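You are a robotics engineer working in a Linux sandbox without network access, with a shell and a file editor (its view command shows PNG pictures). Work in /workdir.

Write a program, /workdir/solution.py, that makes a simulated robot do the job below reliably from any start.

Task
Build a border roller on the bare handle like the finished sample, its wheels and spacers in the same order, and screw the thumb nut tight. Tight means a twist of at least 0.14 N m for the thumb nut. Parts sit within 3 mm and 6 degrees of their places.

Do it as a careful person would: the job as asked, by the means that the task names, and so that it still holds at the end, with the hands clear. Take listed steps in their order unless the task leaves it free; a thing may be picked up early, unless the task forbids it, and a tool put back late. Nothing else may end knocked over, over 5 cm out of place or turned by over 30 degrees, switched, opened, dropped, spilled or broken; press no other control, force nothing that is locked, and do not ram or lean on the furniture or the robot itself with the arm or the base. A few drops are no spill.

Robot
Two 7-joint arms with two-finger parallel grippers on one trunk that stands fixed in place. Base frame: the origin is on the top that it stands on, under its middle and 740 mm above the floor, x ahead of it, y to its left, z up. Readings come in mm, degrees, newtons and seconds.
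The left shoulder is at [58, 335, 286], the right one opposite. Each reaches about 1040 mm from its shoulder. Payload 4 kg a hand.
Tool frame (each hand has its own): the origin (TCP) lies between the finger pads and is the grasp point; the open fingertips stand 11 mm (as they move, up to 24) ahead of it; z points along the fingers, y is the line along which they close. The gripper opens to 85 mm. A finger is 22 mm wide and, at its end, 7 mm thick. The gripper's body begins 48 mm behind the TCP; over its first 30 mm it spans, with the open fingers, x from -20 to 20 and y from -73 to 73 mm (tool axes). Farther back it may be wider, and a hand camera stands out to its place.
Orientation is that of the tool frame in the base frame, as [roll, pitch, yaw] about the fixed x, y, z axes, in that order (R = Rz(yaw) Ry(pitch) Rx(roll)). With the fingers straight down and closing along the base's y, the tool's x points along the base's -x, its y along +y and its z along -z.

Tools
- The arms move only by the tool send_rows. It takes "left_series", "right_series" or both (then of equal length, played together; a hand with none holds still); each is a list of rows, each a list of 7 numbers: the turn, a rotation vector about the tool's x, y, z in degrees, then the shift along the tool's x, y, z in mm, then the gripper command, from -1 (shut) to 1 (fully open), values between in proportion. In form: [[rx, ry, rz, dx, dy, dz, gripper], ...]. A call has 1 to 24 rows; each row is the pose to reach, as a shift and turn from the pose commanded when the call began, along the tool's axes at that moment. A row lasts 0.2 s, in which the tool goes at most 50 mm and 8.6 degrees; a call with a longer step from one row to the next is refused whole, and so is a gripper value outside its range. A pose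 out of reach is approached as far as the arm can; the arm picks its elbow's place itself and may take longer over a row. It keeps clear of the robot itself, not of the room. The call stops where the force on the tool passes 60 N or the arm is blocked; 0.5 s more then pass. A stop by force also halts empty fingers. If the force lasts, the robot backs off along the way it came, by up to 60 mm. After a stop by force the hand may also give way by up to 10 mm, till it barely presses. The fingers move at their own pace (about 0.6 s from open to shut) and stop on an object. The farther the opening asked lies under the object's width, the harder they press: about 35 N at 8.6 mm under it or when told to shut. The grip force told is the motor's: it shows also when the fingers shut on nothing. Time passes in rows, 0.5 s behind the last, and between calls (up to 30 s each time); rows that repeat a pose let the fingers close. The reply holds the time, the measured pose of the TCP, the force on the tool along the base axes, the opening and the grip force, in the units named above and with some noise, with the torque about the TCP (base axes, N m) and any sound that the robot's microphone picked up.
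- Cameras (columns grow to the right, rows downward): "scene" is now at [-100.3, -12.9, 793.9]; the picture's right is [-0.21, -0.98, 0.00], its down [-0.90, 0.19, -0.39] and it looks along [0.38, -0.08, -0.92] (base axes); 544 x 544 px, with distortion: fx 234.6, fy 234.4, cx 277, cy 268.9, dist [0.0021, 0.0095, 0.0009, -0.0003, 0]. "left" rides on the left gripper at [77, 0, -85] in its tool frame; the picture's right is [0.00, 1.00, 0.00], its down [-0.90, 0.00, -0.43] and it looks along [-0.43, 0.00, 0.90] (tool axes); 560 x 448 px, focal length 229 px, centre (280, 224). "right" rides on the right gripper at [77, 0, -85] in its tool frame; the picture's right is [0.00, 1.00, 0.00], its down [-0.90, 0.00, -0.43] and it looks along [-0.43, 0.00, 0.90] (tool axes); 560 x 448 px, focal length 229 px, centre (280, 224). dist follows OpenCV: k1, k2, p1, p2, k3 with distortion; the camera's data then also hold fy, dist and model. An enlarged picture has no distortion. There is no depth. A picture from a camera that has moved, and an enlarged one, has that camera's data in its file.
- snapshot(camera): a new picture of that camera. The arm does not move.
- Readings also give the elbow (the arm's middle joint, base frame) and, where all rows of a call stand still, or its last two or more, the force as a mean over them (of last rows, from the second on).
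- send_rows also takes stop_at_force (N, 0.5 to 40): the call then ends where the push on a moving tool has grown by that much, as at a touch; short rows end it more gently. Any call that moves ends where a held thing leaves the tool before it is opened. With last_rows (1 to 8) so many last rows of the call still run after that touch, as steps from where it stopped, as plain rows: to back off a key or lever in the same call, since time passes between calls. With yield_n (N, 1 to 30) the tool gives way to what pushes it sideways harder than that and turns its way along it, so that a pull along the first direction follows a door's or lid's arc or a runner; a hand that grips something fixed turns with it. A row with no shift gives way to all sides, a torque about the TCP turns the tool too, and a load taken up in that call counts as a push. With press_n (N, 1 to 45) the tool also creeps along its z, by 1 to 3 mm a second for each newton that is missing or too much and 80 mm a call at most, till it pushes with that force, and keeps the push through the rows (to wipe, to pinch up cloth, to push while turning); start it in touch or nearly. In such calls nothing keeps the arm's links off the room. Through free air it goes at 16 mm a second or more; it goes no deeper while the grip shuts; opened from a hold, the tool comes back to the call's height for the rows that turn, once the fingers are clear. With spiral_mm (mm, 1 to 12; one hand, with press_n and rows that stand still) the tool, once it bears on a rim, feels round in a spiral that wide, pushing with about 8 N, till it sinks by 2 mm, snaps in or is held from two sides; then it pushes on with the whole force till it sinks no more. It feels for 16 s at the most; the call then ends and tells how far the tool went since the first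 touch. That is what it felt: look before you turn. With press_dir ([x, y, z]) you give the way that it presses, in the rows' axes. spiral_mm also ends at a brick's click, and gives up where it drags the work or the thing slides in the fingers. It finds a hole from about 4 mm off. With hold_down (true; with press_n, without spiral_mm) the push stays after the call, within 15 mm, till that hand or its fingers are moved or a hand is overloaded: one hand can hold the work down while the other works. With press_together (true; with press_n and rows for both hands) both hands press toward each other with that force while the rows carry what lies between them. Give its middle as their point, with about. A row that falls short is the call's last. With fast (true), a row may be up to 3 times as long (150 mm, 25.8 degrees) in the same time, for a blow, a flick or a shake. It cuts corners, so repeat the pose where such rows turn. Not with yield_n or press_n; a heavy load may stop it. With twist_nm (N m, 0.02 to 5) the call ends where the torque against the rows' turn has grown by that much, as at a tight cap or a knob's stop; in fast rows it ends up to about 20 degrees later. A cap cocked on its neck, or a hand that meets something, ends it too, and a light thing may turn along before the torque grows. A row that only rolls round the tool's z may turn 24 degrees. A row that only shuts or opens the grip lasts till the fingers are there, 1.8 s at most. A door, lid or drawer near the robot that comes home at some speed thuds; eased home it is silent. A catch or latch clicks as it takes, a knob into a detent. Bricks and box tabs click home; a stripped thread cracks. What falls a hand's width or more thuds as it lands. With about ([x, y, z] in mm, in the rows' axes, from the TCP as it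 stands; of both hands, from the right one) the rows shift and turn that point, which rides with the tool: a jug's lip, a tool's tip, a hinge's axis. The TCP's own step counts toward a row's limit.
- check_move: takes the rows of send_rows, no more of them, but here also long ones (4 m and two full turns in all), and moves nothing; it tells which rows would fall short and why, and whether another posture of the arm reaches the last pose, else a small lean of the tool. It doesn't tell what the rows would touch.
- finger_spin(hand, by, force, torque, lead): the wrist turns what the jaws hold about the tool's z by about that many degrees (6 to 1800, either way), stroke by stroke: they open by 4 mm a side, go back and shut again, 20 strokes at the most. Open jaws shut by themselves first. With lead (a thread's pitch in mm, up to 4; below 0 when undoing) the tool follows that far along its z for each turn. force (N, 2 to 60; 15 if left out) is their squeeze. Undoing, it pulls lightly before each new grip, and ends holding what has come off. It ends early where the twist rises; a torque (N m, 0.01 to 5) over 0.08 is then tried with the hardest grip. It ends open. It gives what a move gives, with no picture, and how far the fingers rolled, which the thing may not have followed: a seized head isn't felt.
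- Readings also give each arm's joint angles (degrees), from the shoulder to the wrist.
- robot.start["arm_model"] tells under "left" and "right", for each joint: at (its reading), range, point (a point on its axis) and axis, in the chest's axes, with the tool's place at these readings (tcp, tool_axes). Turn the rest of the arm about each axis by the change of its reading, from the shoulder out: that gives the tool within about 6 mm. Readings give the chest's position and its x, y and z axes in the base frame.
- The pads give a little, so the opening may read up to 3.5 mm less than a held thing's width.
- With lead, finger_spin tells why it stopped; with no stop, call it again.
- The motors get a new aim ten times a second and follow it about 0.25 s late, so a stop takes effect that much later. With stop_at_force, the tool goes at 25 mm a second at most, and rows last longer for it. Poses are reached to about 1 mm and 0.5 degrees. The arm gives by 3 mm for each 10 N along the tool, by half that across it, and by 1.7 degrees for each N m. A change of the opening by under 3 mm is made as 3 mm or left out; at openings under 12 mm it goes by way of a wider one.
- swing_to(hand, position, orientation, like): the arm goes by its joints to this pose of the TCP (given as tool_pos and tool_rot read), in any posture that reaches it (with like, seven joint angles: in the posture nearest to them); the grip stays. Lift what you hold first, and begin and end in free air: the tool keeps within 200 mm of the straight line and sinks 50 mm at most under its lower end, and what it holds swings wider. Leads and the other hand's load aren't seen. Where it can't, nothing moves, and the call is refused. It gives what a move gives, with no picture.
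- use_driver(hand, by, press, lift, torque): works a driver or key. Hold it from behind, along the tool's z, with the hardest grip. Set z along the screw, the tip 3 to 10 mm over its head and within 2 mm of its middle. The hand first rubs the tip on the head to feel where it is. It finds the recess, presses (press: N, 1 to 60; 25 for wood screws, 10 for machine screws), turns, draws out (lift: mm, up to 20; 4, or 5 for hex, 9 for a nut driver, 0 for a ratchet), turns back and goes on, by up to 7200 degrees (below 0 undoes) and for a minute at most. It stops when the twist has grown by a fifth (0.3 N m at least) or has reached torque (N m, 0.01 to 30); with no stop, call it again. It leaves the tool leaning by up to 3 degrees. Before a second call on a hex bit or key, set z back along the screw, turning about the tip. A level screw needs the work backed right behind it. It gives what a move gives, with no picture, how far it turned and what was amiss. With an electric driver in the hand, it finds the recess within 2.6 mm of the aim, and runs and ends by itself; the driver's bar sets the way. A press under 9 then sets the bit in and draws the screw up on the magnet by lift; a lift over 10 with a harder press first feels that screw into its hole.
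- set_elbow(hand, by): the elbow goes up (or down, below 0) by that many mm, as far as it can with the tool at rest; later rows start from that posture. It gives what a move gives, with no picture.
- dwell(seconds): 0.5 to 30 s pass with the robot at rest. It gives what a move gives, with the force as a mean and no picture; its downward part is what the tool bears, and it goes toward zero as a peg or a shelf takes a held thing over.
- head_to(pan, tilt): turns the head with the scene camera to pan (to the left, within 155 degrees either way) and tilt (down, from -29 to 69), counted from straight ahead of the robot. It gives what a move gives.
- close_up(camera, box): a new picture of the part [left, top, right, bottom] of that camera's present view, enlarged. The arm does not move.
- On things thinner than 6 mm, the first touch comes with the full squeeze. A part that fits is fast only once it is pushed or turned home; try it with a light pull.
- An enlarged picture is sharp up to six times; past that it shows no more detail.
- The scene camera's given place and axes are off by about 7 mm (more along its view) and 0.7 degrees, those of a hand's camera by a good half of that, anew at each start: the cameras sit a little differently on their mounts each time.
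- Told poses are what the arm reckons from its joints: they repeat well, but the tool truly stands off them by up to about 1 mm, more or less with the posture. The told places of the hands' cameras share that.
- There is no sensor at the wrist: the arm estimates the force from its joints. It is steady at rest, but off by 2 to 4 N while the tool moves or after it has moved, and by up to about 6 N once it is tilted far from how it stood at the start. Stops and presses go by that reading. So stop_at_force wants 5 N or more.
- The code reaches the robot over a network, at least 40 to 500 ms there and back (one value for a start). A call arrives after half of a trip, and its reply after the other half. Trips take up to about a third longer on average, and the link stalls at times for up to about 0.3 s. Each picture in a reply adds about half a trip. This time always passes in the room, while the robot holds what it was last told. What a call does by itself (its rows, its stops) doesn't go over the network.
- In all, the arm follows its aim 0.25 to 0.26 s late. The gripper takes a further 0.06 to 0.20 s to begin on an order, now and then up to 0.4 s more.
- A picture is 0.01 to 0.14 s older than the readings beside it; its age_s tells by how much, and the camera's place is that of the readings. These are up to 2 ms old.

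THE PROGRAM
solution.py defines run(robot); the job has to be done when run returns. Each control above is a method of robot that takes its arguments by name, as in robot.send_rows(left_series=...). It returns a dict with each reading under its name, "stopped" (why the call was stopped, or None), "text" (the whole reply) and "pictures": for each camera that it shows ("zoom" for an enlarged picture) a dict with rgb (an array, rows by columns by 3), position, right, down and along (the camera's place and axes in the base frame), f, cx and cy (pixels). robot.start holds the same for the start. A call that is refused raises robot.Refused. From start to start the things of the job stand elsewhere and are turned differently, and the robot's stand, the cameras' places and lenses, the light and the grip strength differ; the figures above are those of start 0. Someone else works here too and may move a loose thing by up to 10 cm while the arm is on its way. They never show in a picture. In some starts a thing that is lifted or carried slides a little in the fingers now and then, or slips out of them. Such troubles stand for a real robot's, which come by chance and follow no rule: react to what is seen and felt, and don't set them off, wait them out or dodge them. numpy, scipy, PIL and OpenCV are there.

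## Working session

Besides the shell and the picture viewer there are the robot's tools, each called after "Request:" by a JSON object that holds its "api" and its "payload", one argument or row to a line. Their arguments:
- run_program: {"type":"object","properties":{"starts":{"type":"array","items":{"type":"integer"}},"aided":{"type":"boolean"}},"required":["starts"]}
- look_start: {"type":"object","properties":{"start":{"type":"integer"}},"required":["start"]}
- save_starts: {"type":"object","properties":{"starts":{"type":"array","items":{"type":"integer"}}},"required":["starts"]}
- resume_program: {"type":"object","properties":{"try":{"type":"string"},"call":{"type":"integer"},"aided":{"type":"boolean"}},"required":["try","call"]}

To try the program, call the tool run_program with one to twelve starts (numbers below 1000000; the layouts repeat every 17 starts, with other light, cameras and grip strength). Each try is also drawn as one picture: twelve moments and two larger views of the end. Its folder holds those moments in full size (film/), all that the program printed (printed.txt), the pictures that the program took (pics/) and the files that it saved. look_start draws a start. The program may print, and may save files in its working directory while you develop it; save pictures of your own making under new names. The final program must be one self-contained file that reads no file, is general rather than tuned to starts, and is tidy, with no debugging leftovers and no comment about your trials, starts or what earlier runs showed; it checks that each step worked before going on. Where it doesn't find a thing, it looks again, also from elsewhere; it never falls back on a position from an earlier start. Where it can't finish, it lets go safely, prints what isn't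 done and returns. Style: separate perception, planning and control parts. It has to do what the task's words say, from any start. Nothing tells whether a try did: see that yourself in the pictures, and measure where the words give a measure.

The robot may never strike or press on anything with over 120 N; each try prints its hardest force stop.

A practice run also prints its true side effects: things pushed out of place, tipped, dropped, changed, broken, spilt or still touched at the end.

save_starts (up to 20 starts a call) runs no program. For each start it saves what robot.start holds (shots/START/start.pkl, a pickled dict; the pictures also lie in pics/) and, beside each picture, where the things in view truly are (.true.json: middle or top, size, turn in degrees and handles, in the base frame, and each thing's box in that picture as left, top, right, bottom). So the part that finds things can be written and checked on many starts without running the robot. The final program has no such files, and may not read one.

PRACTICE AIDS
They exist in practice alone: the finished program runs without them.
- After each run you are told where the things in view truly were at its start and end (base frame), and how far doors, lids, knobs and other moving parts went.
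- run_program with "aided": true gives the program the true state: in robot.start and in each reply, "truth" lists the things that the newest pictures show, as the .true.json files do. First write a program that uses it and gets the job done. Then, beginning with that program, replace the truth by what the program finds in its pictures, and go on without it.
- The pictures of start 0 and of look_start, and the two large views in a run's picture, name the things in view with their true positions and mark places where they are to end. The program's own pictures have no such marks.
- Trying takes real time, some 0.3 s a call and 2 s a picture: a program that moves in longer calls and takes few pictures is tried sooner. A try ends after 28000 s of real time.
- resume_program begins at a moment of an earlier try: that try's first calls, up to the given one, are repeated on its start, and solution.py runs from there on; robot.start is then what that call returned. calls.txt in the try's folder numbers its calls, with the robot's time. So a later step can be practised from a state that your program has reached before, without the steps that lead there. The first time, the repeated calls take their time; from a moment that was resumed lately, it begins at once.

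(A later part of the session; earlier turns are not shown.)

```bash
cd /workdir && cat src/50_control.py src/60_job.py
```

```text
# ----------------------------------------------------------------------------
# Control
# ----------------------------------------------------------------------------

SWING_SAG = 50.0


class Trouble(Exception):
    """A step did not work out."""


class Rig:
    """The robot, its two hands and its latest readings."""

    def __init__(self, robot):
        self.robot, self.readings = robot, robot.start
        self.left, self.right = Hand(self, 'left'), Hand(self, 'right')

    def call(self, control, **arguments):
        try:
            reply = getattr(self.robot, control)(**arguments)
        except self.robot.Refused as refusal:
            raise Trouble(f'{control} was refused: {refusal}') from None
        if 'left_tool_pos' in reply:
            self.readings = reply
        return reply

    def close_up(self, camera, box, mount=Pose()):
        box = [int(round(x)) for x in box]
        return View(self.call('close_up', camera=camera, box=box)['pictures']['zoom'], mount)

    def look_ahead(self, pan, tilt):
        self.call('head_to', pan=pan, tilt=tilt)
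        size = np.array(self.robot.start['pictures']['scene']['rgb'].shape[1::-1])
        return self.close_up('scene', [*(0.2 * size), *(0.8 * size)])


class Hand:
    """One arm with its gripper and its camera."""

    def __init__(self, rig, name):
        self.rig, self.name = rig, name
        self.linkage = Linkage(rig.robot.start, name)
        self.opening = FULL_OPENING
        self.load = None    # the held thing, with its pose in the tool frame
        self.mount = Pose()
        self._lens = View(rig.robot.start['pictures'][name])
        self._eye = self.pose.inverse() @ self._lens.told

    def _read(self, what):
        return self.rig.readings[f'{self.name}_{what}']

    @property
    def pose(self):
        return Pose(self._read('tool_pos'), Rotation.from_euler('xyz', self._read('tool_rot'), degrees=True).as_matrix())

    @property
    def joints(self):
        return np.array(self._read('joint angles'), float)

    @property
    def width(self):
        return float(self._read('grip_width'))

    @property
    def force(self):
        return np.array(self._read('contact_force'), float)

    @property
    def eye(self):
        """The camera's pose in the tool frame."""
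        return self._eye @ self.mount

    @property
    def surroundings(self):
        """The rest of the robot."""
        other = self.rig.right if self is self.rig.left else self.rig.left
        return TRUNK + other.linkage.bulk(other.joints)

    @property
    def spheres(self):
        balls = hand_spheres(min(self.width, FULL_OPENING))
        return np.vstack([balls, load_spheres(self.load.kind, self.load.pose)]) if self.load else balls

    def _send(self, origin, poses, **options):
        steps = [origin.inverse() @ pose for pose in poses]
        rows = [[*Rotation.from_matrix(step.R).as_rotvec(degrees=True), *step.p, 2 * self.opening / FULL_OPENING - 1]
                for step in steps]
        return self.rig.call('send_rows', **{f'{self.name}_series': np.array(rows).tolist()}, **options)

    def move(self, *waypoints, step=45.0, **options):
        """Goes straight through the waypoints; returns why it stopped early, or None."""
        path = [self.pose] + straight_path([self.pose, *waypoints], step)
        for first in range(0, len(path) - 1, 24):
            stopped = self._send(path[first], path[first + 1:first + 25], **options)['stopped']
            if stopped:
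                return stopped
        return None

    def go(self, *waypoints, step=45.0, within=3.0):
        """Moves through free air, and makes sure that the hand got there."""
        for attempt in range(4):
            stopped = self.move(*waypoints[-1 if attempt else 0:], step=step)
            if stopped:
                raise Trouble(f'the {self.name} hand {stopped}')
            if self.miss(waypoints[-1]) <= within:
                return
        if self.miss(waypoints[-1]) > max(within, 1.0):
            raise Trouble(f'the {self.name} hand fell short of its goal')

    def miss(self, goal):
        """How far the hand is from a pose, in mm; a degree counts as one."""
        return max(np.linalg.norm(self.pose.p - goal.p), self.pose.angle_to(goal))

    def grip(self, opening):
        self.opening = float(np.clip(opening, 0, FULL_OPENING))
        self._send(Pose(), [Pose()] * 3)

    def route(self, goal, then=(), height=CROSSING_HEIGHT):
        """A path of rows to the goal that suits the arm, also for the poses that come after; or None."""
        balls, surroundings = self.spheres, self.surroundings
        least = min(12.0, surroundings.clearance([self.pose, goal], balls).min() - 1)
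        for path in routes(self.pose, goal, balls, height):
            if surroundings.clearance(path, balls).min() > least:
                track = self.linkage.follow(self.joints, path + straight_path([goal, *then]))
                if track is not None and np.isfinite(self.linkage.strain(track, surroundings)).all():
                    return path
        return None

    def swing(self, goal, then=()):
        """Goes by the joints to a place over the goal, in the posture that suits the last pose best."""
        above = lifted(goal, self.spheres, CROSSING_HEIGHT + SWING_SAG)
        joints, strain = self.linkage.postures([[goal, *then][-1]], self.surroundings)
        track = self.linkage.follow(joints[0], straight_path([*then[::-1], goal, above]))
        if track is None or not np.isfinite(strain[0]):
            raise Trouble(f'the {self.name} hand cannot reach {np.round(goal.p)}')
        self.move(lifted(self.pose, self.spheres, CROSSING_HEIGHT + SWING_SAG))
        self.rig.call('swing_to', hand=self.name, position=above.p.tolist(), like=np.degrees(track[-1]).tolist(),
                      orientation=Rotation.from_matrix(above.R).as_euler('xyz', degrees=True).tolist())

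    def travel(self, goal, then=(), height=CROSSING_HEIGHT, within=3.0):
        """Takes the hand over the things on the table to a pose, ready to go on through the poses in then."""
        path = self.route(goal, then, height)
        if path is None:
            self.swing(goal, then)
        self.go(*(path or [goal]), within=within)

    def look(self, point, half):
        """An enlarged picture that reaches half (mm) round the point."""
        lens = self._lens
        lens.camera = self.pose @ self.eye
        reach = np.clip(half * lens.scale(point) / lens.size[1], 1 / 13, 1 / 2) * lens.size
        middle = np.clip(lens.project(point) + 0.5, reach, lens.size - reach)
        return self.rig.close_up(self.name, [*(middle - reach), *(middle + reach)], self.mount)


# ----------------------------------------------------------------------------
# The job
# ----------------------------------------------------------------------------

HOLDER_REST = Pose((380, -470, 300), tool_facing(-UP, -60))
TOUCH = 7.0    # N


class Lost(Trouble):
    """A thing is not where it was last seen."""


def aiming(point, offset, R):
    """The tool pose with these axes that has the point at this offset in its own frame."""
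    return Pose(point - R @ offset, R)


def same_part(thing, wanted):
    if thing.kind is not wanted.kind:
        return False
    return thing.kind is not WHEEL or abs(wrap(hue(thing.colour) - hue(wanted.colour))) < 35


class Job:
    """The left hand builds; the right hand holds the handle while the nut is tightened."""

    def __init__(self, robot):
        self.rig = Rig(robot)
        self.hand, self.holder = self.rig.left, self.rig.right
        self.board = self.sample = self.handle = None
        self.loose = []     # the parts that lie about
        self.fitted = []    # the kinds of those on the axle, from the bottom up
        self.key = 0.0      # how the core is turned

    def things(self, but=None):
        return [thing for thing in (self.sample, self.handle, *self.loose) if thing and thing is not but]

    # Looking round

    def find_board(self):
        for pan, tilt in ((0, 62), (15, 55), (-15, 55)):
            self.board = find_board(self.rig.look_ahead(pan, tilt))
            if self.board:
                return
            self.hand.travel(Pose((380, 400, 300), tool_facing(-UP, 60)))
        raise Trouble('the parts board is not in sight')

    def overviews(self, shift=0.0):
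        views = []
        for u in np.linspace(300, -320, 5):
            middle = self.board.to_world([u + shift, 30, 10])
            self.hand.travel(aiming(middle, (20, 0, 290), tool_facing(-UP, self.board.yaw)))
            self.rig.tag = 'survey'  # DBG
            views.append(self.hand.look(middle, 145))
        return views

    def calibrate(self):
        top = self.sample.pose.along(SAMPLE.height).p
        sightings = []
        for yaw, offset in ((90, (40, 80, 190)), (0, (15, 0, 45)), (90, (15, 0, 45)), (180, (15, 0, 45)),
                            (270, (15, 0, 45)), (225, (-20, -80, 150))):
            self.hand.travel(aiming(top, offset, tool_facing(-UP, yaw)))
            self.rig.tag = 'calib'  # DBG
            view = self.hand.look(top - 8 * UP, 38)
            seen = locate(view, SAMPLE, [Pose(top).along(-SAMPLE.height)], 20)
            if seen:
                sightings.append((view.told, view.camera.to_local(seen.pose.along(SAMPLE.height).p)))
                self.hand.mount, top, miss = solve_mount(sightings, BOARD_TOP + SAMPLE.height)
        log('mount', len(sightings), self.hand.mount.p, Rotation.from_matrix(self.hand.mount.R).as_rotvec(degrees=True), top, miss)  # DBG
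        self.sample.pose = Pose(top, self.sample.pose.upright().R).along(-SAMPLE.height)

    def read_sample(self):
        middle = self.sample.pose.along(45).p
        views = []
        for aside in (0, 50, -50):
            yaw = bearing(middle - self.board.p) + aside
            self.hand.travel(aiming(middle, (-40, 0, 150), tool_facing(heading(yaw) * 0.6 - UP, yaw)))
            self.rig.tag = 'order'  # DBG
            views.append(self.hand.look(middle, 60))
            stack = read_stack(views, self.sample.pose)
            if stack:
                return stack
        raise Trouble('the order of the sample cannot be made out')

    def take_stock(self, views):
        self.handle = find_roller(views, roller(self.fitted), [self.sample])
        self.loose = []
        self.loose = find_parts(views, self.things())
        if not self.fitted and not any(thing.kind is CORE for thing in self.loose):
            self.loose += filter(None, [best_of(find_lying_core(view) for view in views)])
        log('stock', *[f'\n   {t.kind.name} {t.score:.2f} {t.middle.round(1)} t{t.pose.tilt:.0f} y{t.pose.yaw:.0f} {t.colour}' for t in self.things()])  # DBG

    def look_again(self, thing, reach):
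        """Brings a thing's pose up to date; returns by how much it has changed."""
        kind = thing.kind
        self.rig.tag = 'again ' + kind.name  # DBG
        if kind.has_grip:
            view = self.hand.look(thing.pose.to_world([35, 0, 35]), 80 + reach)
        else:
            view = self.hand.look(thing.middle, max(kind.rim[1], kind.height / 2) + 6 + reach)
        seen = locate_again(view, thing, reach)
        log('again', kind.name, seen and (round(seen.score, 2), seen.pose.p, round(seen.pose.tilt, 1), round(seen.pose.yaw, 1)))  # DBG
        if seen is None or not (kind.has_grip or same_part(seen, thing)):
            raise Lost(f'the {kind.name} is not where it was')
        change = np.linalg.norm(seen.middle - thing.middle) + angle_between(seen.pose.axis, thing.pose.axis) / 2
        thing.pose = seen.pose
        return change

    # Taking and putting

    def best(self, options, hand, width, but=None):
        ranked = rank(options, hand, ground(self.board), bulk(self.things(but)), hand.surroundings, width)
        if not ranked:
            raise Trouble(f'the {hand.name} hand has no room to work')
        log('option', round(ranked[0].cost, 1), ranked[0].pose.p, 'lean', round(180 - ranked[0].pose.tilt), 'yaw', round(wrap(ranked[0].pose.yaw + 180 - 135) + 135), 'open', ranked[0].opening)  # DBG
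        return ranked[0]

    def approach(self, thing):
        """Brings the open hand to just short of a thing that it has looked at there; returns the grasp."""
        hand = self.hand
        grasp = self.best(grasps(thing), hand, thing.kind.width)
        hand.opening = FULL_OPENING
        hand.travel(lifted(grasp.entry, hand.spheres, CROSSING_HEIGHT), then=[grasp.entry, grasp.pose])
        self.look_again(thing, 20)
        for _ in range(3):
            grasp = self.best(grasps(thing), hand, thing.kind.width)
            hand.opening = grasp.opening
            if hand.miss(grasp.entry) > 8:
                hand.travel(grasp.entry, then=[grasp.pose], height=CROSSING_HEIGHT - 10)
            held_by = thing.pose.inverse() @ grasp.pose
            before = thing.pose
            if self.look_again(thing, 10) < 4:
                thing.pose = nearest_twin(thing, before)
                grasp.pose = thing.pose @ held_by
                return grasp
        raise Lost(f'the {thing.kind.name} does not keep still')

    def pick(self, thing):
        hand, kind = self.hand, thing.kind
        grasp = self.approach(thing)
        hand.go(grasp.pose.along(-22), within=0.6)
        hand.move(grasp.pose, step=5, stop_at_force=TOUCH)
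        if hand.miss(grasp.pose) > 3.5:
            hand.move(hand.pose.along(-40))
            raise Lost(f'the fingers met something on the way to the {kind.name}')
        hand.grip(0)
        if not -5 < hand.width - kind.width < 4:
            hand.grip(grasp.opening)
            hand.move(hand.pose.along(-40))
            raise Lost(f'the fingers missed the {kind.name}')
        hand.load = Thing(kind, hand.pose.inverse() @ thing.pose, colour=thing.colour)
        log('expected in hand', hand.load.pose.p)  # DBG
        if thing in self.loose:
            self.loose.remove(thing)
            self.look_in_hand()  # DBG
        hand.go(hand.pose.shifted(12 * thing.pose.axis if thing.pose.tilt < 45 else 12 * UP), hand.pose.along(-25).shifted(15 * UP))
        self.check_load()

    def check_load(self):
        hand = self.hand
        if hand.width < hand.load.kind.width - 6:
            name, hand.load = hand.load.kind.name, None
            raise Lost(f'the {name} slipped out of the fingers')

    def look_in_hand(self):
        hand, load = self.hand, self.hand.load
        self.check_load()
        expected = hand.pose @ load.pose
        self.rig.tag = 'held ' + load.kind.name  # DBG
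        view = hand.look(expected.along(load.kind.height / 2).p, max(load.kind.rim[1], load.kind.height / 2) + 10)
        view.blockers = [(FINGER, hand.pose.shifted(hand.pose.R @ [0, side * (load.kind.width / 2 + 3.5), fingertip(hand.width)]))
                         for side in (-1, 1)]
        score, pose = locate_held(view, load.kind, expected)
        log('held', round(score, 2), (hand.pose.inverse() @ pose).p, (hand.pose.inverse() @ pose).axis * 57.3)  # DBG
        if score < 0.45:
            raise Trouble(f'the {load.kind.name} cannot be made out between the fingers')
        load.pose = hand.pose.inverse() @ pose

    def let_go(self):
        hand = self.hand
        hand.grip(hand.load.kind.width + 16)
        hand.load = None

    def put_down(self, places):
        """Sets the load down at the best of these (cost, pose) and lets go; returns it."""
        hand, load = self.hand, self.hand.load
        tools = [(cost, pose @ load.pose.inverse()) for cost, pose in places]
        choice = self.best([Option(cost, tool, tool.shifted(25 * UP), load.kind.width + 16) for cost, tool in tools],
                           hand, load.kind.width, but=self.handle if load.kind.has_grip else None)
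        hand.travel(choice.entry, then=[choice.pose])
        self.check_load()
        hand.go(choice.pose.shifted(7 * UP))
        hand.move(choice.pose.shifted(-1.5 * UP), step=1.5, stop_at_force=TOUCH)
        self.let_go()
        hand.go(hand.pose.along(-25))
        return Thing(load.kind, choice.pose @ load.pose, colour=load.colour)

    def settle_handle(self):
        """Lays the handle flat on the board with its grip toward the holding hand, unless it lies so."""
        handle = self.handle
        if handle_lies_well(self.board, handle):
            return
        places = handle_places(self.board, handle, bulk(self.things(but=handle)))
        self.pick(handle)
        self.handle = self.put_down(places)

    # Stacking

    def spindle(self):
        """Looks at the top of the axle; returns the handle's pose there, turned like the core."""
        top = roller(self.fitted, above=min(CORE_SEAT + CORE_LENGTH - 12, 60) if self.fitted else -1)
        pose = self.handle.pose.upright().spun(self.key - self.handle.pose.yaw)
        self.rig.tag = 'spindle'  # DBG
        view = self.hand.look(pose.along(75 if self.fitted else 55).p, 30)
        if self.hand.load:
            view.blockers = [(self.hand.load.kind.shape, self.hand.pose @ self.hand.load.pose)]
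        score, seen = best_fit(view, top.shape, [pose.spun(a) for a in np.arange(0, top.period, 5)], 10, slack=(5, 0.2, 0.5))
        log('spindle', round(score, 2), seen.along(85).p, round(seen.tilt, 2), round(wrap(seen.yaw, 60), 1))  # DBG
        if score < 0.4:
            raise Lost('the handle is not where it was')
        seen = seen.along(85).upright().along(-85)
        self.key = seen.yaw
        self.handle.pose = Pose(seen.p, self.handle.pose.upright().R)
        return seen, view

    def seated(self, kind):
        """Where a part of this kind is to sit next."""
        return self.handle.pose.upright().spun(self.key - self.handle.pose.yaw).along(seats([*self.fitted, kind])[-1])

    def line_up(self):
        """Brings the load exactly over the axle; returns the tool's pose with the load on its seat."""
        hand, load = self.hand, self.hand.load
        kind = load.kind
        keyed = kind in (WHEEL, SPACER)
        over_tip = self.handle.pose.p[2] + AXLE_TIP - self.seated(kind).p[2]
        tools = [self.seated(kind).spun(a) @ load.pose.inverse() for a in range(0, 360, 60 if keyed else 20)]
        tools = [released(tool, kind.width, bulk([self.handle])) for tool in tools]
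        choice = self.best([Option(0, tool, tool.shifted(40 * UP), kind.width + 16) for tool in tools], hand, kind.width, but=self.handle)
        above = lifted(choice.pose, hand.spheres, CROSSING_HEIGHT - 6)
        hand.travel(above.shifted(-48 * heading(above.yaw)), then=[above, choice.pose], height=CROSSING_HEIGHT - 6)
        self.spindle()
        self.look_in_hand()
        held = hand.pose @ load.pose
        spin = bearing(held.upright().R[:, 0]) - self.key
        home = self.seated(kind).spun(spin - wrap(spin, 60) if keyed else spin) @ load.pose.inverse()
        hand.go(home.shifted((over_tip + 9) * UP), home.shifted((over_tip + 4) * UP), within=0.25)
        return home

    def thread_on(self):
        """Lowers the load over the axle and lets it go at its seat."""
        hand, kind = self.hand, self.hand.load.kind
        home = self.line_up()
        goal = released(home, kind.width, bulk([self.handle]))
        hand.move(goal, step=3, stop_at_force=TOUCH)
        short = hand.pose.p[2] - goal.p[2]
        log('short', short, 'drop', goal.p[2] - home.p[2])  # DBG
        if short > 4:
            hand.go(lifted(hand.pose, hand.spheres, CROSSING_HEIGHT), step=10)
            raise Trouble(f'the {kind.name} did not slide on')
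        self.let_go()
        hand.go(lifted(hand.pose, hand.spheres, CROSSING_HEIGHT), step=25)

    def check_seat(self, kind):
        hand = self.hand
        hand.opening = FULL_OPENING
        hand.go(aiming(self.handle.pose.along(AXLE_TIP).p, (0, 0, 45), hand.pose.R))
        self.fitted.append(kind)
        self.handle.kind = roller(self.fitted)
        seen, _ = self.spindle()
        self.rig.tag = 'seat'  # DBG
        seat = seen.along(seats(self.fitted)[-1])
        view = hand.look(seat.along(kind.height).p, 45)
        view.blockers = [(roller(self.fitted[:-1]).shape, seen)]
        score, pose = refine([view], kind.shape, seat, slack=(0.1, 3, 0.2))
        log('seat', kind.name, round(score, 2), pose.p - seat.p)  # DBG

    def fit(self, wanted):
        thing = best_of(thing for thing in self.loose if same_part(thing, wanted))
        self.pick(thing)
        self.thread_on()
        self.check_seat(wanted.kind)

    def start_nut(self):
        hand = self.hand
        self.pick(best_of(thing for thing in self.loose if thing.kind is NUT))
        home = self.line_up()
        hand.move(home, step=1, stop_at_force=5)
        log('nut above home', hand.pose.p - home.p)  # DBG

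    def build(self):
        self.holder.travel(HOLDER_REST)
        self.find_board()
        views = self.overviews()
        self.sample = find_roller(views, SAMPLE)
        self.calibrate()
        stack = self.read_sample()
        for view in views:
            view.camera = view.told @ self.hand.mount
        self.board = refine(views, BOARD, self.board, windows=(12, 6, 3, 1.5), slack=(30, 0.1, 0.1))[1]
        log('board', self.board.p, self.board.yaw)  # DBG
        self.take_stock(views)
        self.settle_handle()
        for wanted in (Thing(CORE, None), *stack, Thing(COLLAR, None)):
            self.fit(wanted)
        self.start_nut()


def run(robot):
    Job(robot).build()
```

```bash
cd /workdir && cat src/30_view.py src/32_things.py src/33_sample.py src/35_calib.py
```

```text
# ----------------------------------------------------------------------------
# Perception: pictures and edge fitting
# ----------------------------------------------------------------------------

EDGE_BINS = 8


def directed_edges(image, faint=0.004, spread=2):
    """For each edge direction, how clearly such an edge lies near each pixel (0 to 1)."""
    image = cv2.GaussianBlur(image, (0, 0), 0.7)
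    gx, gy = cv2.Scharr(image, -1, 1, 0) / 32, cv2.Scharr(image, -1, 0, 1) / 32
    xx, yy, xy = (gx * gx).sum(2), (gy * gy).sum(2), (gx * gy).sum(2)
    power, direction = np.hypot(xx - yy, 2 * xy), 0.5 * np.arctan2(2 * xy, xx - yy)
    ridge = (power / (cv2.dilate(power, np.ones((3, 3))) + 1e-9)) ** 2
    strength = ridge * power / (power + max(6 * float(np.median(power)), faint))
    maps = [strength * np.cos(direction - k * np.pi / EDGE_BINS) ** 8 for k in range(EDGE_BINS)]
    return np.stack([cv2.GaussianBlur(cv2.dilate(m, np.ones((spread, spread))), (0, 0), 0.8) for m in maps])


class View:
    """A picture with its camera; mount is the correction to the camera's told pose."""

    def __init__(self, picture, mount=Pose()):
        axes = np.stack([picture['right'], picture['down'], picture['along']], 1)
        self.told = Pose(picture['position'], Rotation.from_matrix(axes).as_matrix())
        self.camera = self.told @ mount
        self.f = float(picture['f'])
        self.centre = np.array([picture['cx'], picture['cy']], float) - 0.5
        self.image = np.asarray(picture['rgb'], np.float32)
        self.size = np.array(self.image.shape[1::-1])
        self.blockers = []
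        self._smooth, self._edges = {}, {}

    def project(self, points):
        c = self.camera.to_local(points)
        return self.centre + self.f * c[..., :2] / np.maximum(c[..., 2:], 1.0)

    def point_at(self, pixel, height):
        """The point at this height that a pixel shows."""
        ray = self.camera.R @ np.append((pixel - self.centre) / self.f, 1)
        return self.camera.p + ray * (height - self.camera.p[2]) / min(ray[2], -0.01)

    def scale(self, point):
        """Pixels for a millimetre at this point."""
        return self.f / max(self.camera.to_local(point)[2], 1.0)

    def contains(self, pixels, margin=2):
        return ((pixels > margin) & (pixels < self.size - 1 - margin)).all(-1)

    def smooth(self, sigma):
        sigma = round(max(sigma, 0.6), 1)
        if sigma not in self._smooth:
            self._smooth[sigma] = cv2.GaussianBlur(np.sqrt(self.image + 12), (0, 0), sigma)
        return self._smooth[sigma]

    def edge_maps(self, zoom):
        if zoom not in self._edges:
            small = cv2.resize(self.smooth(0.6), None, fx=zoom, fy=zoom, interpolation=cv2.INTER_AREA)
            self._edges[zoom] = directed_edges(small)
        return self._edges[zoom]

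    def from_above(self, centre, reach, cell=1.0):
        """The level plane round a point as it would look from far above, at cell mm a pixel."""
        size, distance = int(2 * reach / cell), 1e5
        above = View({'position': centre + distance * UP, 'right': (1, 0, 0), 'down': (0, -1, 0), 'along': -UP,
                      'f': distance / cell, 'cx': size / 2, 'cy': size / 2, 'rgb': np.zeros((size, size, 3))})
        y, x = (np.mgrid[:size, :size] - above.centre[0]) * cell
        pixels = self.project(centre + np.stack([x, -y, 0 * x], -1)).astype(np.float32)
        image = cv2.GaussianBlur(self.image, (0, 0), 0.4 * cell * self.scale(centre))
        above.image = cv2.remap(image, pixels, None, cv2.INTER_LINEAR, borderMode=cv2.BORDER_REPLICATE)
        return above

    def colours(self, points):
        """The picture's colours at these points, as far as it shows them."""
        u = self.project(points)
        u = np.round(u[self.contains(u) & ~self.blocked(points)]).astype(int)
        return self.image[u[:, 1], u[:, 0]]

    def blocked(self, points):
        hidden = np.zeros(len(points), bool)
        for shape, pose in self.blockers:
            hidden |= shape.hides(pose.to_local(points), pose.to_local(self.camera.p))
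        return hidden

    def outline(self, shape, pose, stride=1):
        """A shape's visible edge points (its frame), with their tangents and weights."""
        points, tangents, weights = shape.edges(pose.to_local(self.camera.p), stride)
        seen = ~self.blocked(pose.to_world(points))
        return points[seen], tangents[seen], weights[seen]

    def normals(self, world, tangents):
        u = self.project(world)
        t = unit(self.project(world + 0.05 * tangents) - u + 1e-9)
        return u, np.stack([-t[:, 1], t[:, 0]], 1)


def match(view, shape, guesses, reach, cell=0.5, keep=3, stride=2):
    """Slides each guessed pose up to reach (mm) across the picture; the best (score, pose)."""
    scale = view.scale(guesses[0].p)
    zoom = min(1.0, 2 ** (round(2 * np.log2(1 / (cell * scale))) / 2))
    n = int(np.ceil(reach * scale * zoom))
    maps = np.pad(view.edge_maps(zoom), ((0, 0), (2 * n + 1,) * 2, (2 * n + 1,) * 2), constant_values=0.15)
    windows = sliding_window_view(maps, (2 * n + 1, 2 * n + 1), axis=(1, 2))
    found = []
    for pose in guesses:
        points, tangents, weights = view.outline(shape, pose, stride)
        if len(points) < 6:
            continue
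        u, normals = view.normals(pose.to_world(points), tangents @ pose.R.T)
        u = np.clip(np.round((u + 0.5) * zoom).astype(int) + n + 1, 0, np.array(windows.shape[2:0:-1]) - 1)
        bins = np.round(np.arctan2(normals[:, 1], normals[:, 0]) * EDGE_BINS / np.pi).astype(int) % EDGE_BINS
        total = np.einsum('i,ijk->jk', weights.astype(np.float32), windows[bins, u[:, 1], u[:, 0]])
        y, x = np.unravel_index(np.argmax(total), total.shape)
        middle = pose.to_world(weights @ points / weights.sum())
        moved = view.point_at(view.project(middle) + (np.array([x, y]) - n) / zoom, middle[2])
        found.append((float(total[y, x] / weights.sum()), pose.shifted(moved - middle)))
    return sorted(found, key=lambda item: -item[0])[:keep]


def nearest_edges(view, pixels, normals, window, scale):
    """For each point, the offset (mm) along its normal to the best edge, and that edge's clearness."""
    blur = max(0.6, 0.2 * window * scale)
    step = max(0.5, blur / 2)
    count = int(np.ceil((2.5 * window * scale + 1) / step)) + 2
    offsets = np.arange(-count, count + 1) * step
    spread = max(1.0, 0.25 * scale)
    along = np.stack([normals[:, 1], -normals[:, 0]], 1)[:, None] * spread
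    grid = pixels[:, None] + offsets[None, :, None] * normals[:, None]
    strips = [cv2.remap(view.smooth(blur), (grid + k * along).astype(np.float32), None, cv2.INTER_LINEAR,
                        borderMode=cv2.BORDER_REPLICATE) for k in (-1.5, -0.5, 0.5, 1.5)]
    profile = sum(strips) / 4
    slope = np.linalg.norm(profile[:, 2:] - profile[:, :-2], axis=2) / (2 * step)
    askew = np.linalg.norm(strips[3] - strips[0], axis=2)[:, 2:-2] / (3 * spread)
    before, here, after = slope[:, :-2], slope[:, 1:-1], slope[:, 2:]
    peak = (here >= before) & (here > after)
    place = offsets[2:-2] + step * 0.5 * (before - after) / np.minimum(before - 2 * here + after, -1e-6)
    place = np.where(peak, place, 0) / scale
    clear = peak * here ** 2 / (here ** 2 + 4 * askew ** 2 + (0.14 / blur) ** 2)
    pick = np.argmax(clear * here ** 0.25 * np.exp(-0.5 * (place / window) ** 2), 1)
    rows = np.arange(len(pick))
    return place[rows, pick], clear[rows, pick]


def edge_pulls(view, outline, pose, window):
    """How a view's edges pull at a pose: the normal equations, and the weight that agrees and that is in view."""
    points, tangents, weights = outline
    world = pose.to_world(points)
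    pixels, normals = view.normals(world, tangents @ pose.R.T)
    inside = view.contains(pixels)
    if inside.sum() < 8:
        return np.zeros((6, 6)), np.zeros(6), 0.0, 0.0
    world, pixels, normals, weights = world[inside], pixels[inside], normals[inside], weights[inside]
    scale = view.scale(world.mean(0))
    window = max(window, 1.6 / scale)
    offset, clear = nearest_edges(view, pixels, normals, window, scale)
    agree = weights * clear * np.exp(-0.5 * (offset / (0.7 * window)) ** 2)
    c = view.camera.to_local(world)
    pull = np.column_stack([normals, -(normals * c[:, :2]).sum(1) / c[:, 2]]) @ view.camera.R.T
    J = np.hstack([pull, np.cross(world - pose.p, pull)])
    w = agree * 0.15 / window ** 2
    return (J.T * w) @ J, J.T @ (w * offset), agree.sum(), weights.sum()


def refine(views, shape, pose, windows=(1.2, 0.8, 0.4, 0.2), slack=(5.0, 5.0, 10.0), prior=None):
    """Fits a pose to the pictures' edges. Returns the share of edges that agree, and the pose.

    slack tells how far the prior pose may be off: sideways, in height (mm) and in tilt (degrees).
    """
    prior = prior or pose
    stiffness = 1 / np.array([slack[0], slack[0], slack[1], *np.radians([slack[2], slack[2], 20])]) ** 2
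    score = 0.0
    for window in windows:
        outlines = [view.outline(shape, pose) for view in views]
        whole = max(outline[2].sum() for outline in outlines)
        for _ in range(3):
            A, b, agreeing, shown = map(sum, zip(*[edge_pulls(*pair, pose, window) for pair in zip(views, outlines)]))
            score = float(agreeing / max(shown, 0.7 * whole, 1.0))
            away = np.append(prior.p - pose.p, np.cross(pose.axis, prior.axis))
            step = np.linalg.solve(A + np.diag(stiffness), b + stiffness * away)
            pose = Pose(pose.p + step[:3], Rotation.from_rotvec(step[3:]).as_matrix() @ pose.R)
    return score, pose


def best_fit(view, shape, guesses, reach, cell=0.5, keep=3, **options):
    """The best (score, pose) that the guesses lead to."""
    fits = [refine([view], shape, pose, **options) for _, pose in match(view, shape, guesses, reach, cell, keep)]
    return max(fits, key=lambda fit: fit[0], default=(0.0, guesses[0]))


# ----------------------------------------------------------------------------
# Perception: finding things
# ----------------------------------------------------------------------------

LYING = [turn(UP, a) @ turn((0, 1, 0), 98) for a in range(0, 360, 6)]


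@dataclass(eq=False)
class Thing:
    kind: Kind
    pose: Pose
    score: float = 1.0
    colour: np.ndarray = None

    @property
    def middle(self):
        return self.pose.along(self.kind.height / 2).p


def ring(z, radius, count=24):
    return np.array([radius * heading(a) + z * UP for a in np.linspace(0, 360, count, endpoint=False)])


def chroma(colour):
    return np.ptp(colour, axis=-1) / (np.max(colour, axis=-1) + 1.0)


def hue(colour):
    """In degrees from red."""
    r, g, b = np.moveaxis(colour, -1, 0)
    return np.degrees(np.arctan2(np.sqrt(3) * (g - b), 2 * r - g - b))


def face_colour(view, kind, pose):
    if kind.face is None:
        return None
    colours = view.colours(pose.to_world(ring(*kind.face)))
    return np.median(colours, 0) if len(colours) > 6 else None


def colour_suits(kind, colour):
    if colour is None:
        return kind.face is None
    if kind is WHEEL:
        return chroma(colour) > 0.2
    if kind in (NUT, SAMPLE):
        return chroma(colour) > 0.15 and abs(hue(colour) - 50) < 30
    if kind is SPACER:
        return colour.max() < 135 and np.ptp(colour) < 35
    return chroma(colour) < 0.4 and colour.max() > 50


def round_spots(view, height, radii, least=0.27, most=12):
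    """Places on a level plane round which the picture shows a rim, the clearest first."""
    above = view.from_above(view.point_at(view.size / 2, height), 260)
    maps = directed_edges(above.smooth(0.6), faint=0.025, spread=3)
    directions = range(4 * EDGE_BINS)
    rims = [sum(np.roll(maps[round(k / 2) % EDGE_BINS], np.round(-r * heading(k * 90 / EDGE_BINS)[:2]).astype(int), (1, 0))
                for k in directions) / len(directions) for r in radii]
    clear = cv2.GaussianBlur(np.max(rims, 0), (0, 0), 1)
    peaks = np.argwhere((clear == cv2.dilate(clear, np.ones((21, 21)))) & (clear > least))
    spots = [above.point_at(peak[::-1], height) for peak in sorted(peaks, key=lambda peak: -clear[tuple(peak)])]
    return [spot for spot in spots if view.contains(view.project(spot), 12 * view.scale(spot))][:most]


def settled(view, kind, score, pose):
    """The same fit lying flat on the board or the table, if the picture agrees with that."""
    if pose.tilt > 25 or pose.p[2] > 2.5 * BOARD_TOP:
        return score, pose
    height = kind.rim[0]
    rim, level = view.project(pose.along(height).p), pose.upright().R
    fits = [refine([view], kind.shape, Pose(view.point_at(rim, floor + height), level).along(-height), slack=(5, 0.1, 0.1))
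            for floor in (0.0, BOARD_TOP)]
    flat_score, flat = max(fits, key=lambda fit: fit[0])
    return (flat_score, flat) if flat_score > score - 0.03 else (score, pose)


def rough_fits(view, kind, guesses, reach):
    halves = (0, kind.period / 2) if kind.period > 1 else (0,)
    return match(view, kind.shape, [pose.spun(a) for pose in guesses for a in halves], reach, cell=1.0, keep=3)


def confirm(view, kind, rough):
    """The thing that the rough fits lead to, if it holds up; else None."""
    fits = [best_fit(view, kind.shape, [pose.spun(a) for a in np.arange(0, kind.period, 6)], 2.0, keep=1)
            for score, pose in rough if score > max(0.9 * rough[0][0], 0.25)]
    if not fits:
        return None
    score, pose = settled(view, kind, *max(fits, key=lambda fit: fit[0] - fit[1].tilt / 600))
    colour = face_colour(view, kind, pose)
    return Thing(kind, pose, score, colour) if score > kind.least_fit and colour_suits(kind, colour) else None


def locate(view, kind, guesses, reach):
    """The thing of this kind that the picture shows within reach (mm) of a guessed pose, or None."""
    return confirm(view, kind, rough_fits(view, kind, guesses, reach))


def resting_guesses(kind, centre):
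    """Poses in which a thing could rest with the middle of its rim at this point: flat, or on an edge."""
    tilts = (4,) if kind.has_grip else (7, 14) if kind is CORE else (15, 30)
    attitudes = [np.eye(3)] + [turn(heading(a), tilt) for tilt in tilts for a in range(0, 360, 45)]
    return [Pose(centre, R).along(-kind.rim[0]) for R in attitudes]


def locate_again(view, thing, reach):
    """A known thing as the picture shows it now, or None."""
    kind, pose = thing.kind, thing.pose
    guesses = [pose] + (resting_guesses(kind, pose.along(kind.rim[0]).p) if pose.tilt < 45 else [])
    seen = locate(view, kind, guesses, reach)
    return gripped([view], seen) if kind.has_grip else seen


def brownness(view, points):
    u = view.project(points)
    inside = view.contains(u)
    u = np.round(np.where(inside[..., None], u, 0)).astype(int)
    colours = view.image[u[..., 1], u[..., 0]]
    return inside * np.where((abs(hue(colours) - 14) < 14) & (chroma(colours) > 0.25), 1.0, -1.0)


def gripped(views, thing):
    """A roller with its x turned along its brown grip; None if there is no such grip."""
    if thing is None:
        return None
    low, high = GRIP_BOX
    points = np.array(list(itertools.product(np.linspace(low[0] + 3, high[0] - 3, 16),
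                                             np.linspace(low[1] + 1, high[1] - 1, 9), (4, high[2] - 3))))
    world = np.array([thing.pose.spun(a).to_world(points) for a in range(360)])
    share = sum(brownness(view, world).mean(1) for view in views)
    if share.max() < 0.2:
        return None
    offsets = np.arange(-12, 13)
    weights = np.maximum(share[(share.argmax() + offsets) % 360] - 0.6 * share.max(), 0)
    return Thing(thing.kind, thing.pose.spun(share.argmax() + weights @ offsets / weights.sum()), thing.score)


def find_board(view):
    """The parts board in a picture from the head, with its x pointing to the left, or None."""
    ahead = np.array([350.0, 0.0, BOARD_TOP])
    above = view.from_above(ahead, 600, cell=2.5)
    guesses = [Pose(ahead - BOARD_TOP * UP).spun(a) for a in np.arange(0, 180, 1.5)]
    score, pose = best_fit(above, BOARD, guesses, 220, cell=5, windows=(8, 4), slack=(20, 0.1, 0.1))
    return pose if score > 0.35 else None


def covers(view, thing, spot):
    """Whether a known thing accounts for what the picture shows at this spot."""
    for z0, z1, radius in thing.kind.drums:
        for z in np.linspace(z0, z1, 6):
            centre = thing.pose.along(z).p
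            if np.linalg.norm(view.point_at(view.project(spot), centre[2]) - centre) < radius + 3:
                return True
    return False


def best_of(things):
    return max(filter(None, things), key=lambda thing: thing.score - thing.kind.least_fit, default=None)


def find_roller(views, kind, known=()):
    """The handle or the sample, apart from the known things; or None."""
    found = []
    for view in views:
        for spot in round_spots(view, BOARD_TOP - 2 + kind.rim[0], (kind.rim[1],), least=0.3, most=4):
            if not any(covers(view, thing, spot) for thing in known):
                found.append(gripped(views, locate(view, kind, resting_guesses(kind, spot), 5)))
    return best_of(found)


def identify(view, spot):
    """The part whose rim the picture shows at this spot, or None."""
    rough = {}
    for kind in PARTS:
        centre = view.point_at(view.project(spot), BOARD_TOP - 3 + kind.rim[0])
        rough[kind] = rough_fits(view, kind, resting_guesses(kind, centre), 5)
    best = max(fits[0][0] for fits in rough.values() if fits)
    return best_of(confirm(view, kind, fits) for kind, fits in rough.items() if fits and fits[0][0] > max(0.7 * best, 0.33))


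def find_parts(views, known):
    """The parts that lie in the pictures, apart from the known things."""
    found = []
    for view in views:
        for spot in round_spots(view, BOARD_TOP + 7, (14, 16, 18, 21, 24, 26)):
            if not any(covers(view, thing, spot) for thing in known + found):
                found += filter(None, [identify(view, spot)])
    return found


def find_lying_core(view):
    """The core on its side, or None."""
    pixels = itertools.product(*[np.linspace(0, size, 9)[1::2] for size in view.size])
    spots = [view.point_at(np.array(pixel), 17) for pixel in pixels]
    reach = 0.7 * np.linalg.norm(spots[5] - spots[9])
    rough = [match(view, CORE.shape, [Pose(spot, R).along(-20) for R in LYING], reach, cell=2.0, keep=1, stride=4)
             for spot in spots]
    rough = sorted(sum(rough, []), key=lambda fit: -fit[0])[:4]
    found = [locate(view, CORE, [pose.turned(turn(UP, a), pose.along(20).p) for a in range(-9, 10, 3)], 6)
             for _, pose in rough]
    return best_of(found)


def locate_held(view, kind, pose):
    """The true pose of a part that should be at about this pose between the fingers: (score, pose)."""
    leans = [pose] + [pose.turned(turn(view.camera.R[:, 0], a), pose.along(kind.height - 5).p) for a in (-24, -16, -8, 8, 16, 24)]
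    rough = rough_fits(view, kind, leans, 12)
    fits = [best_fit(view, kind.shape, [guess.spun(a) for a in np.arange(0, kind.period, 6)], 2.0, keep=1) for _, guess in rough]
    return max(fits, key=lambda fit: fit[0], default=(0.0, pose))


def wheel_colour(views, pose):
    """The colour of a stacked wheel between the dark stamps on its side, or None."""
    colours = []
    for view in views:
        facing = bearing(pose.to_local(view.camera.p))
        points = [26 * heading(facing + a) + z * UP for a in range(-50, 51, 3) for z in np.linspace(2, 12, 8)]
        colours += list(view.colours(pose.to_world(points)))
    if len(colours) < 50:
        return None
    vivid = sorted(colours, key=np.ptp)[-len(colours) // 3:]
    return np.median(vivid, 0)


def read_stack(views, pose):
    """The wheels and spacers on the roller at this pose, from the bottom up; None if that is not clear."""
    fits = []
    for kinds in set(itertools.permutations([WHEEL] * 3 + [SPACER] * 2)):
        layers = list(zip(kinds, seats((CORE, *kinds))[1:]))
        outside = Shape(rims=[(z + h, kind.width / 2 - 0.4, 0, 1.0) for kind, z in layers for h in (0.4, kind.height - 0.4)],
                        solids=[(z, z + kind.height, kind.width / 2 - 0.6, 0, -1, 0) for kind, z in layers])
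        fits.append((refine(views, outside, pose, windows=(1.2, 0.8), slack=(0.3, 0.3, 0.1))[0], layers))
    fits.sort(key=lambda fit: -fit[0])
    log('stack', [(round(s, 2), ''.join(k.name[0] for k, _ in l)) for s, l in fits[:3]])  # DBG
    stack = [Thing(kind, pose.along(z), colour=wheel_colour(views, pose.along(z)) if kind is WHEEL else None)
             for kind, z in fits[0][1]]
    clear = fits[0][0] > fits[1][0] + 0.03 and all(thing.colour is not None for thing in stack if thing.kind is WHEEL)
    return stack if clear else None


def solve_mount(sightings, height):
    """The camera's offset from its told pose, from sightings of one point at a known height.

    A sighting is (told camera pose, the point in the camera's frame).
    Returns the offset, the point, and the largest disagreement left, in mm.
    """
    def unpack(x):
        return Pose(x[:3], Rotation.from_rotvec(x[3:6], degrees=True).as_matrix())

    def misses(x):
        for told, seen in sightings:
            miss = (told @ unpack(x)).to_local(x[6:]) - seen
            depth = miss @ unit(seen)
            yield miss - depth * unit(seen), depth * (150 / np.linalg.norm(seen)) ** 2

    def residuals(x):
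        rows = [np.append(side / 0.2, depth / 1.0) for side, depth in misses(x)]
        return np.hstack(rows + [x[:3] / 4.0, x[3:6] / 0.5, (x[8] - height) / 0.5])

    first = np.mean([told.to_world(seen) for told, seen in sightings], 0)
    x = least_squares(residuals, np.hstack([np.zeros(6), first]), loss='soft_l1', f_scale=2).x
    return unpack(x), x[6:], max(np.linalg.norm(side) for side, _ in misses(x))
```

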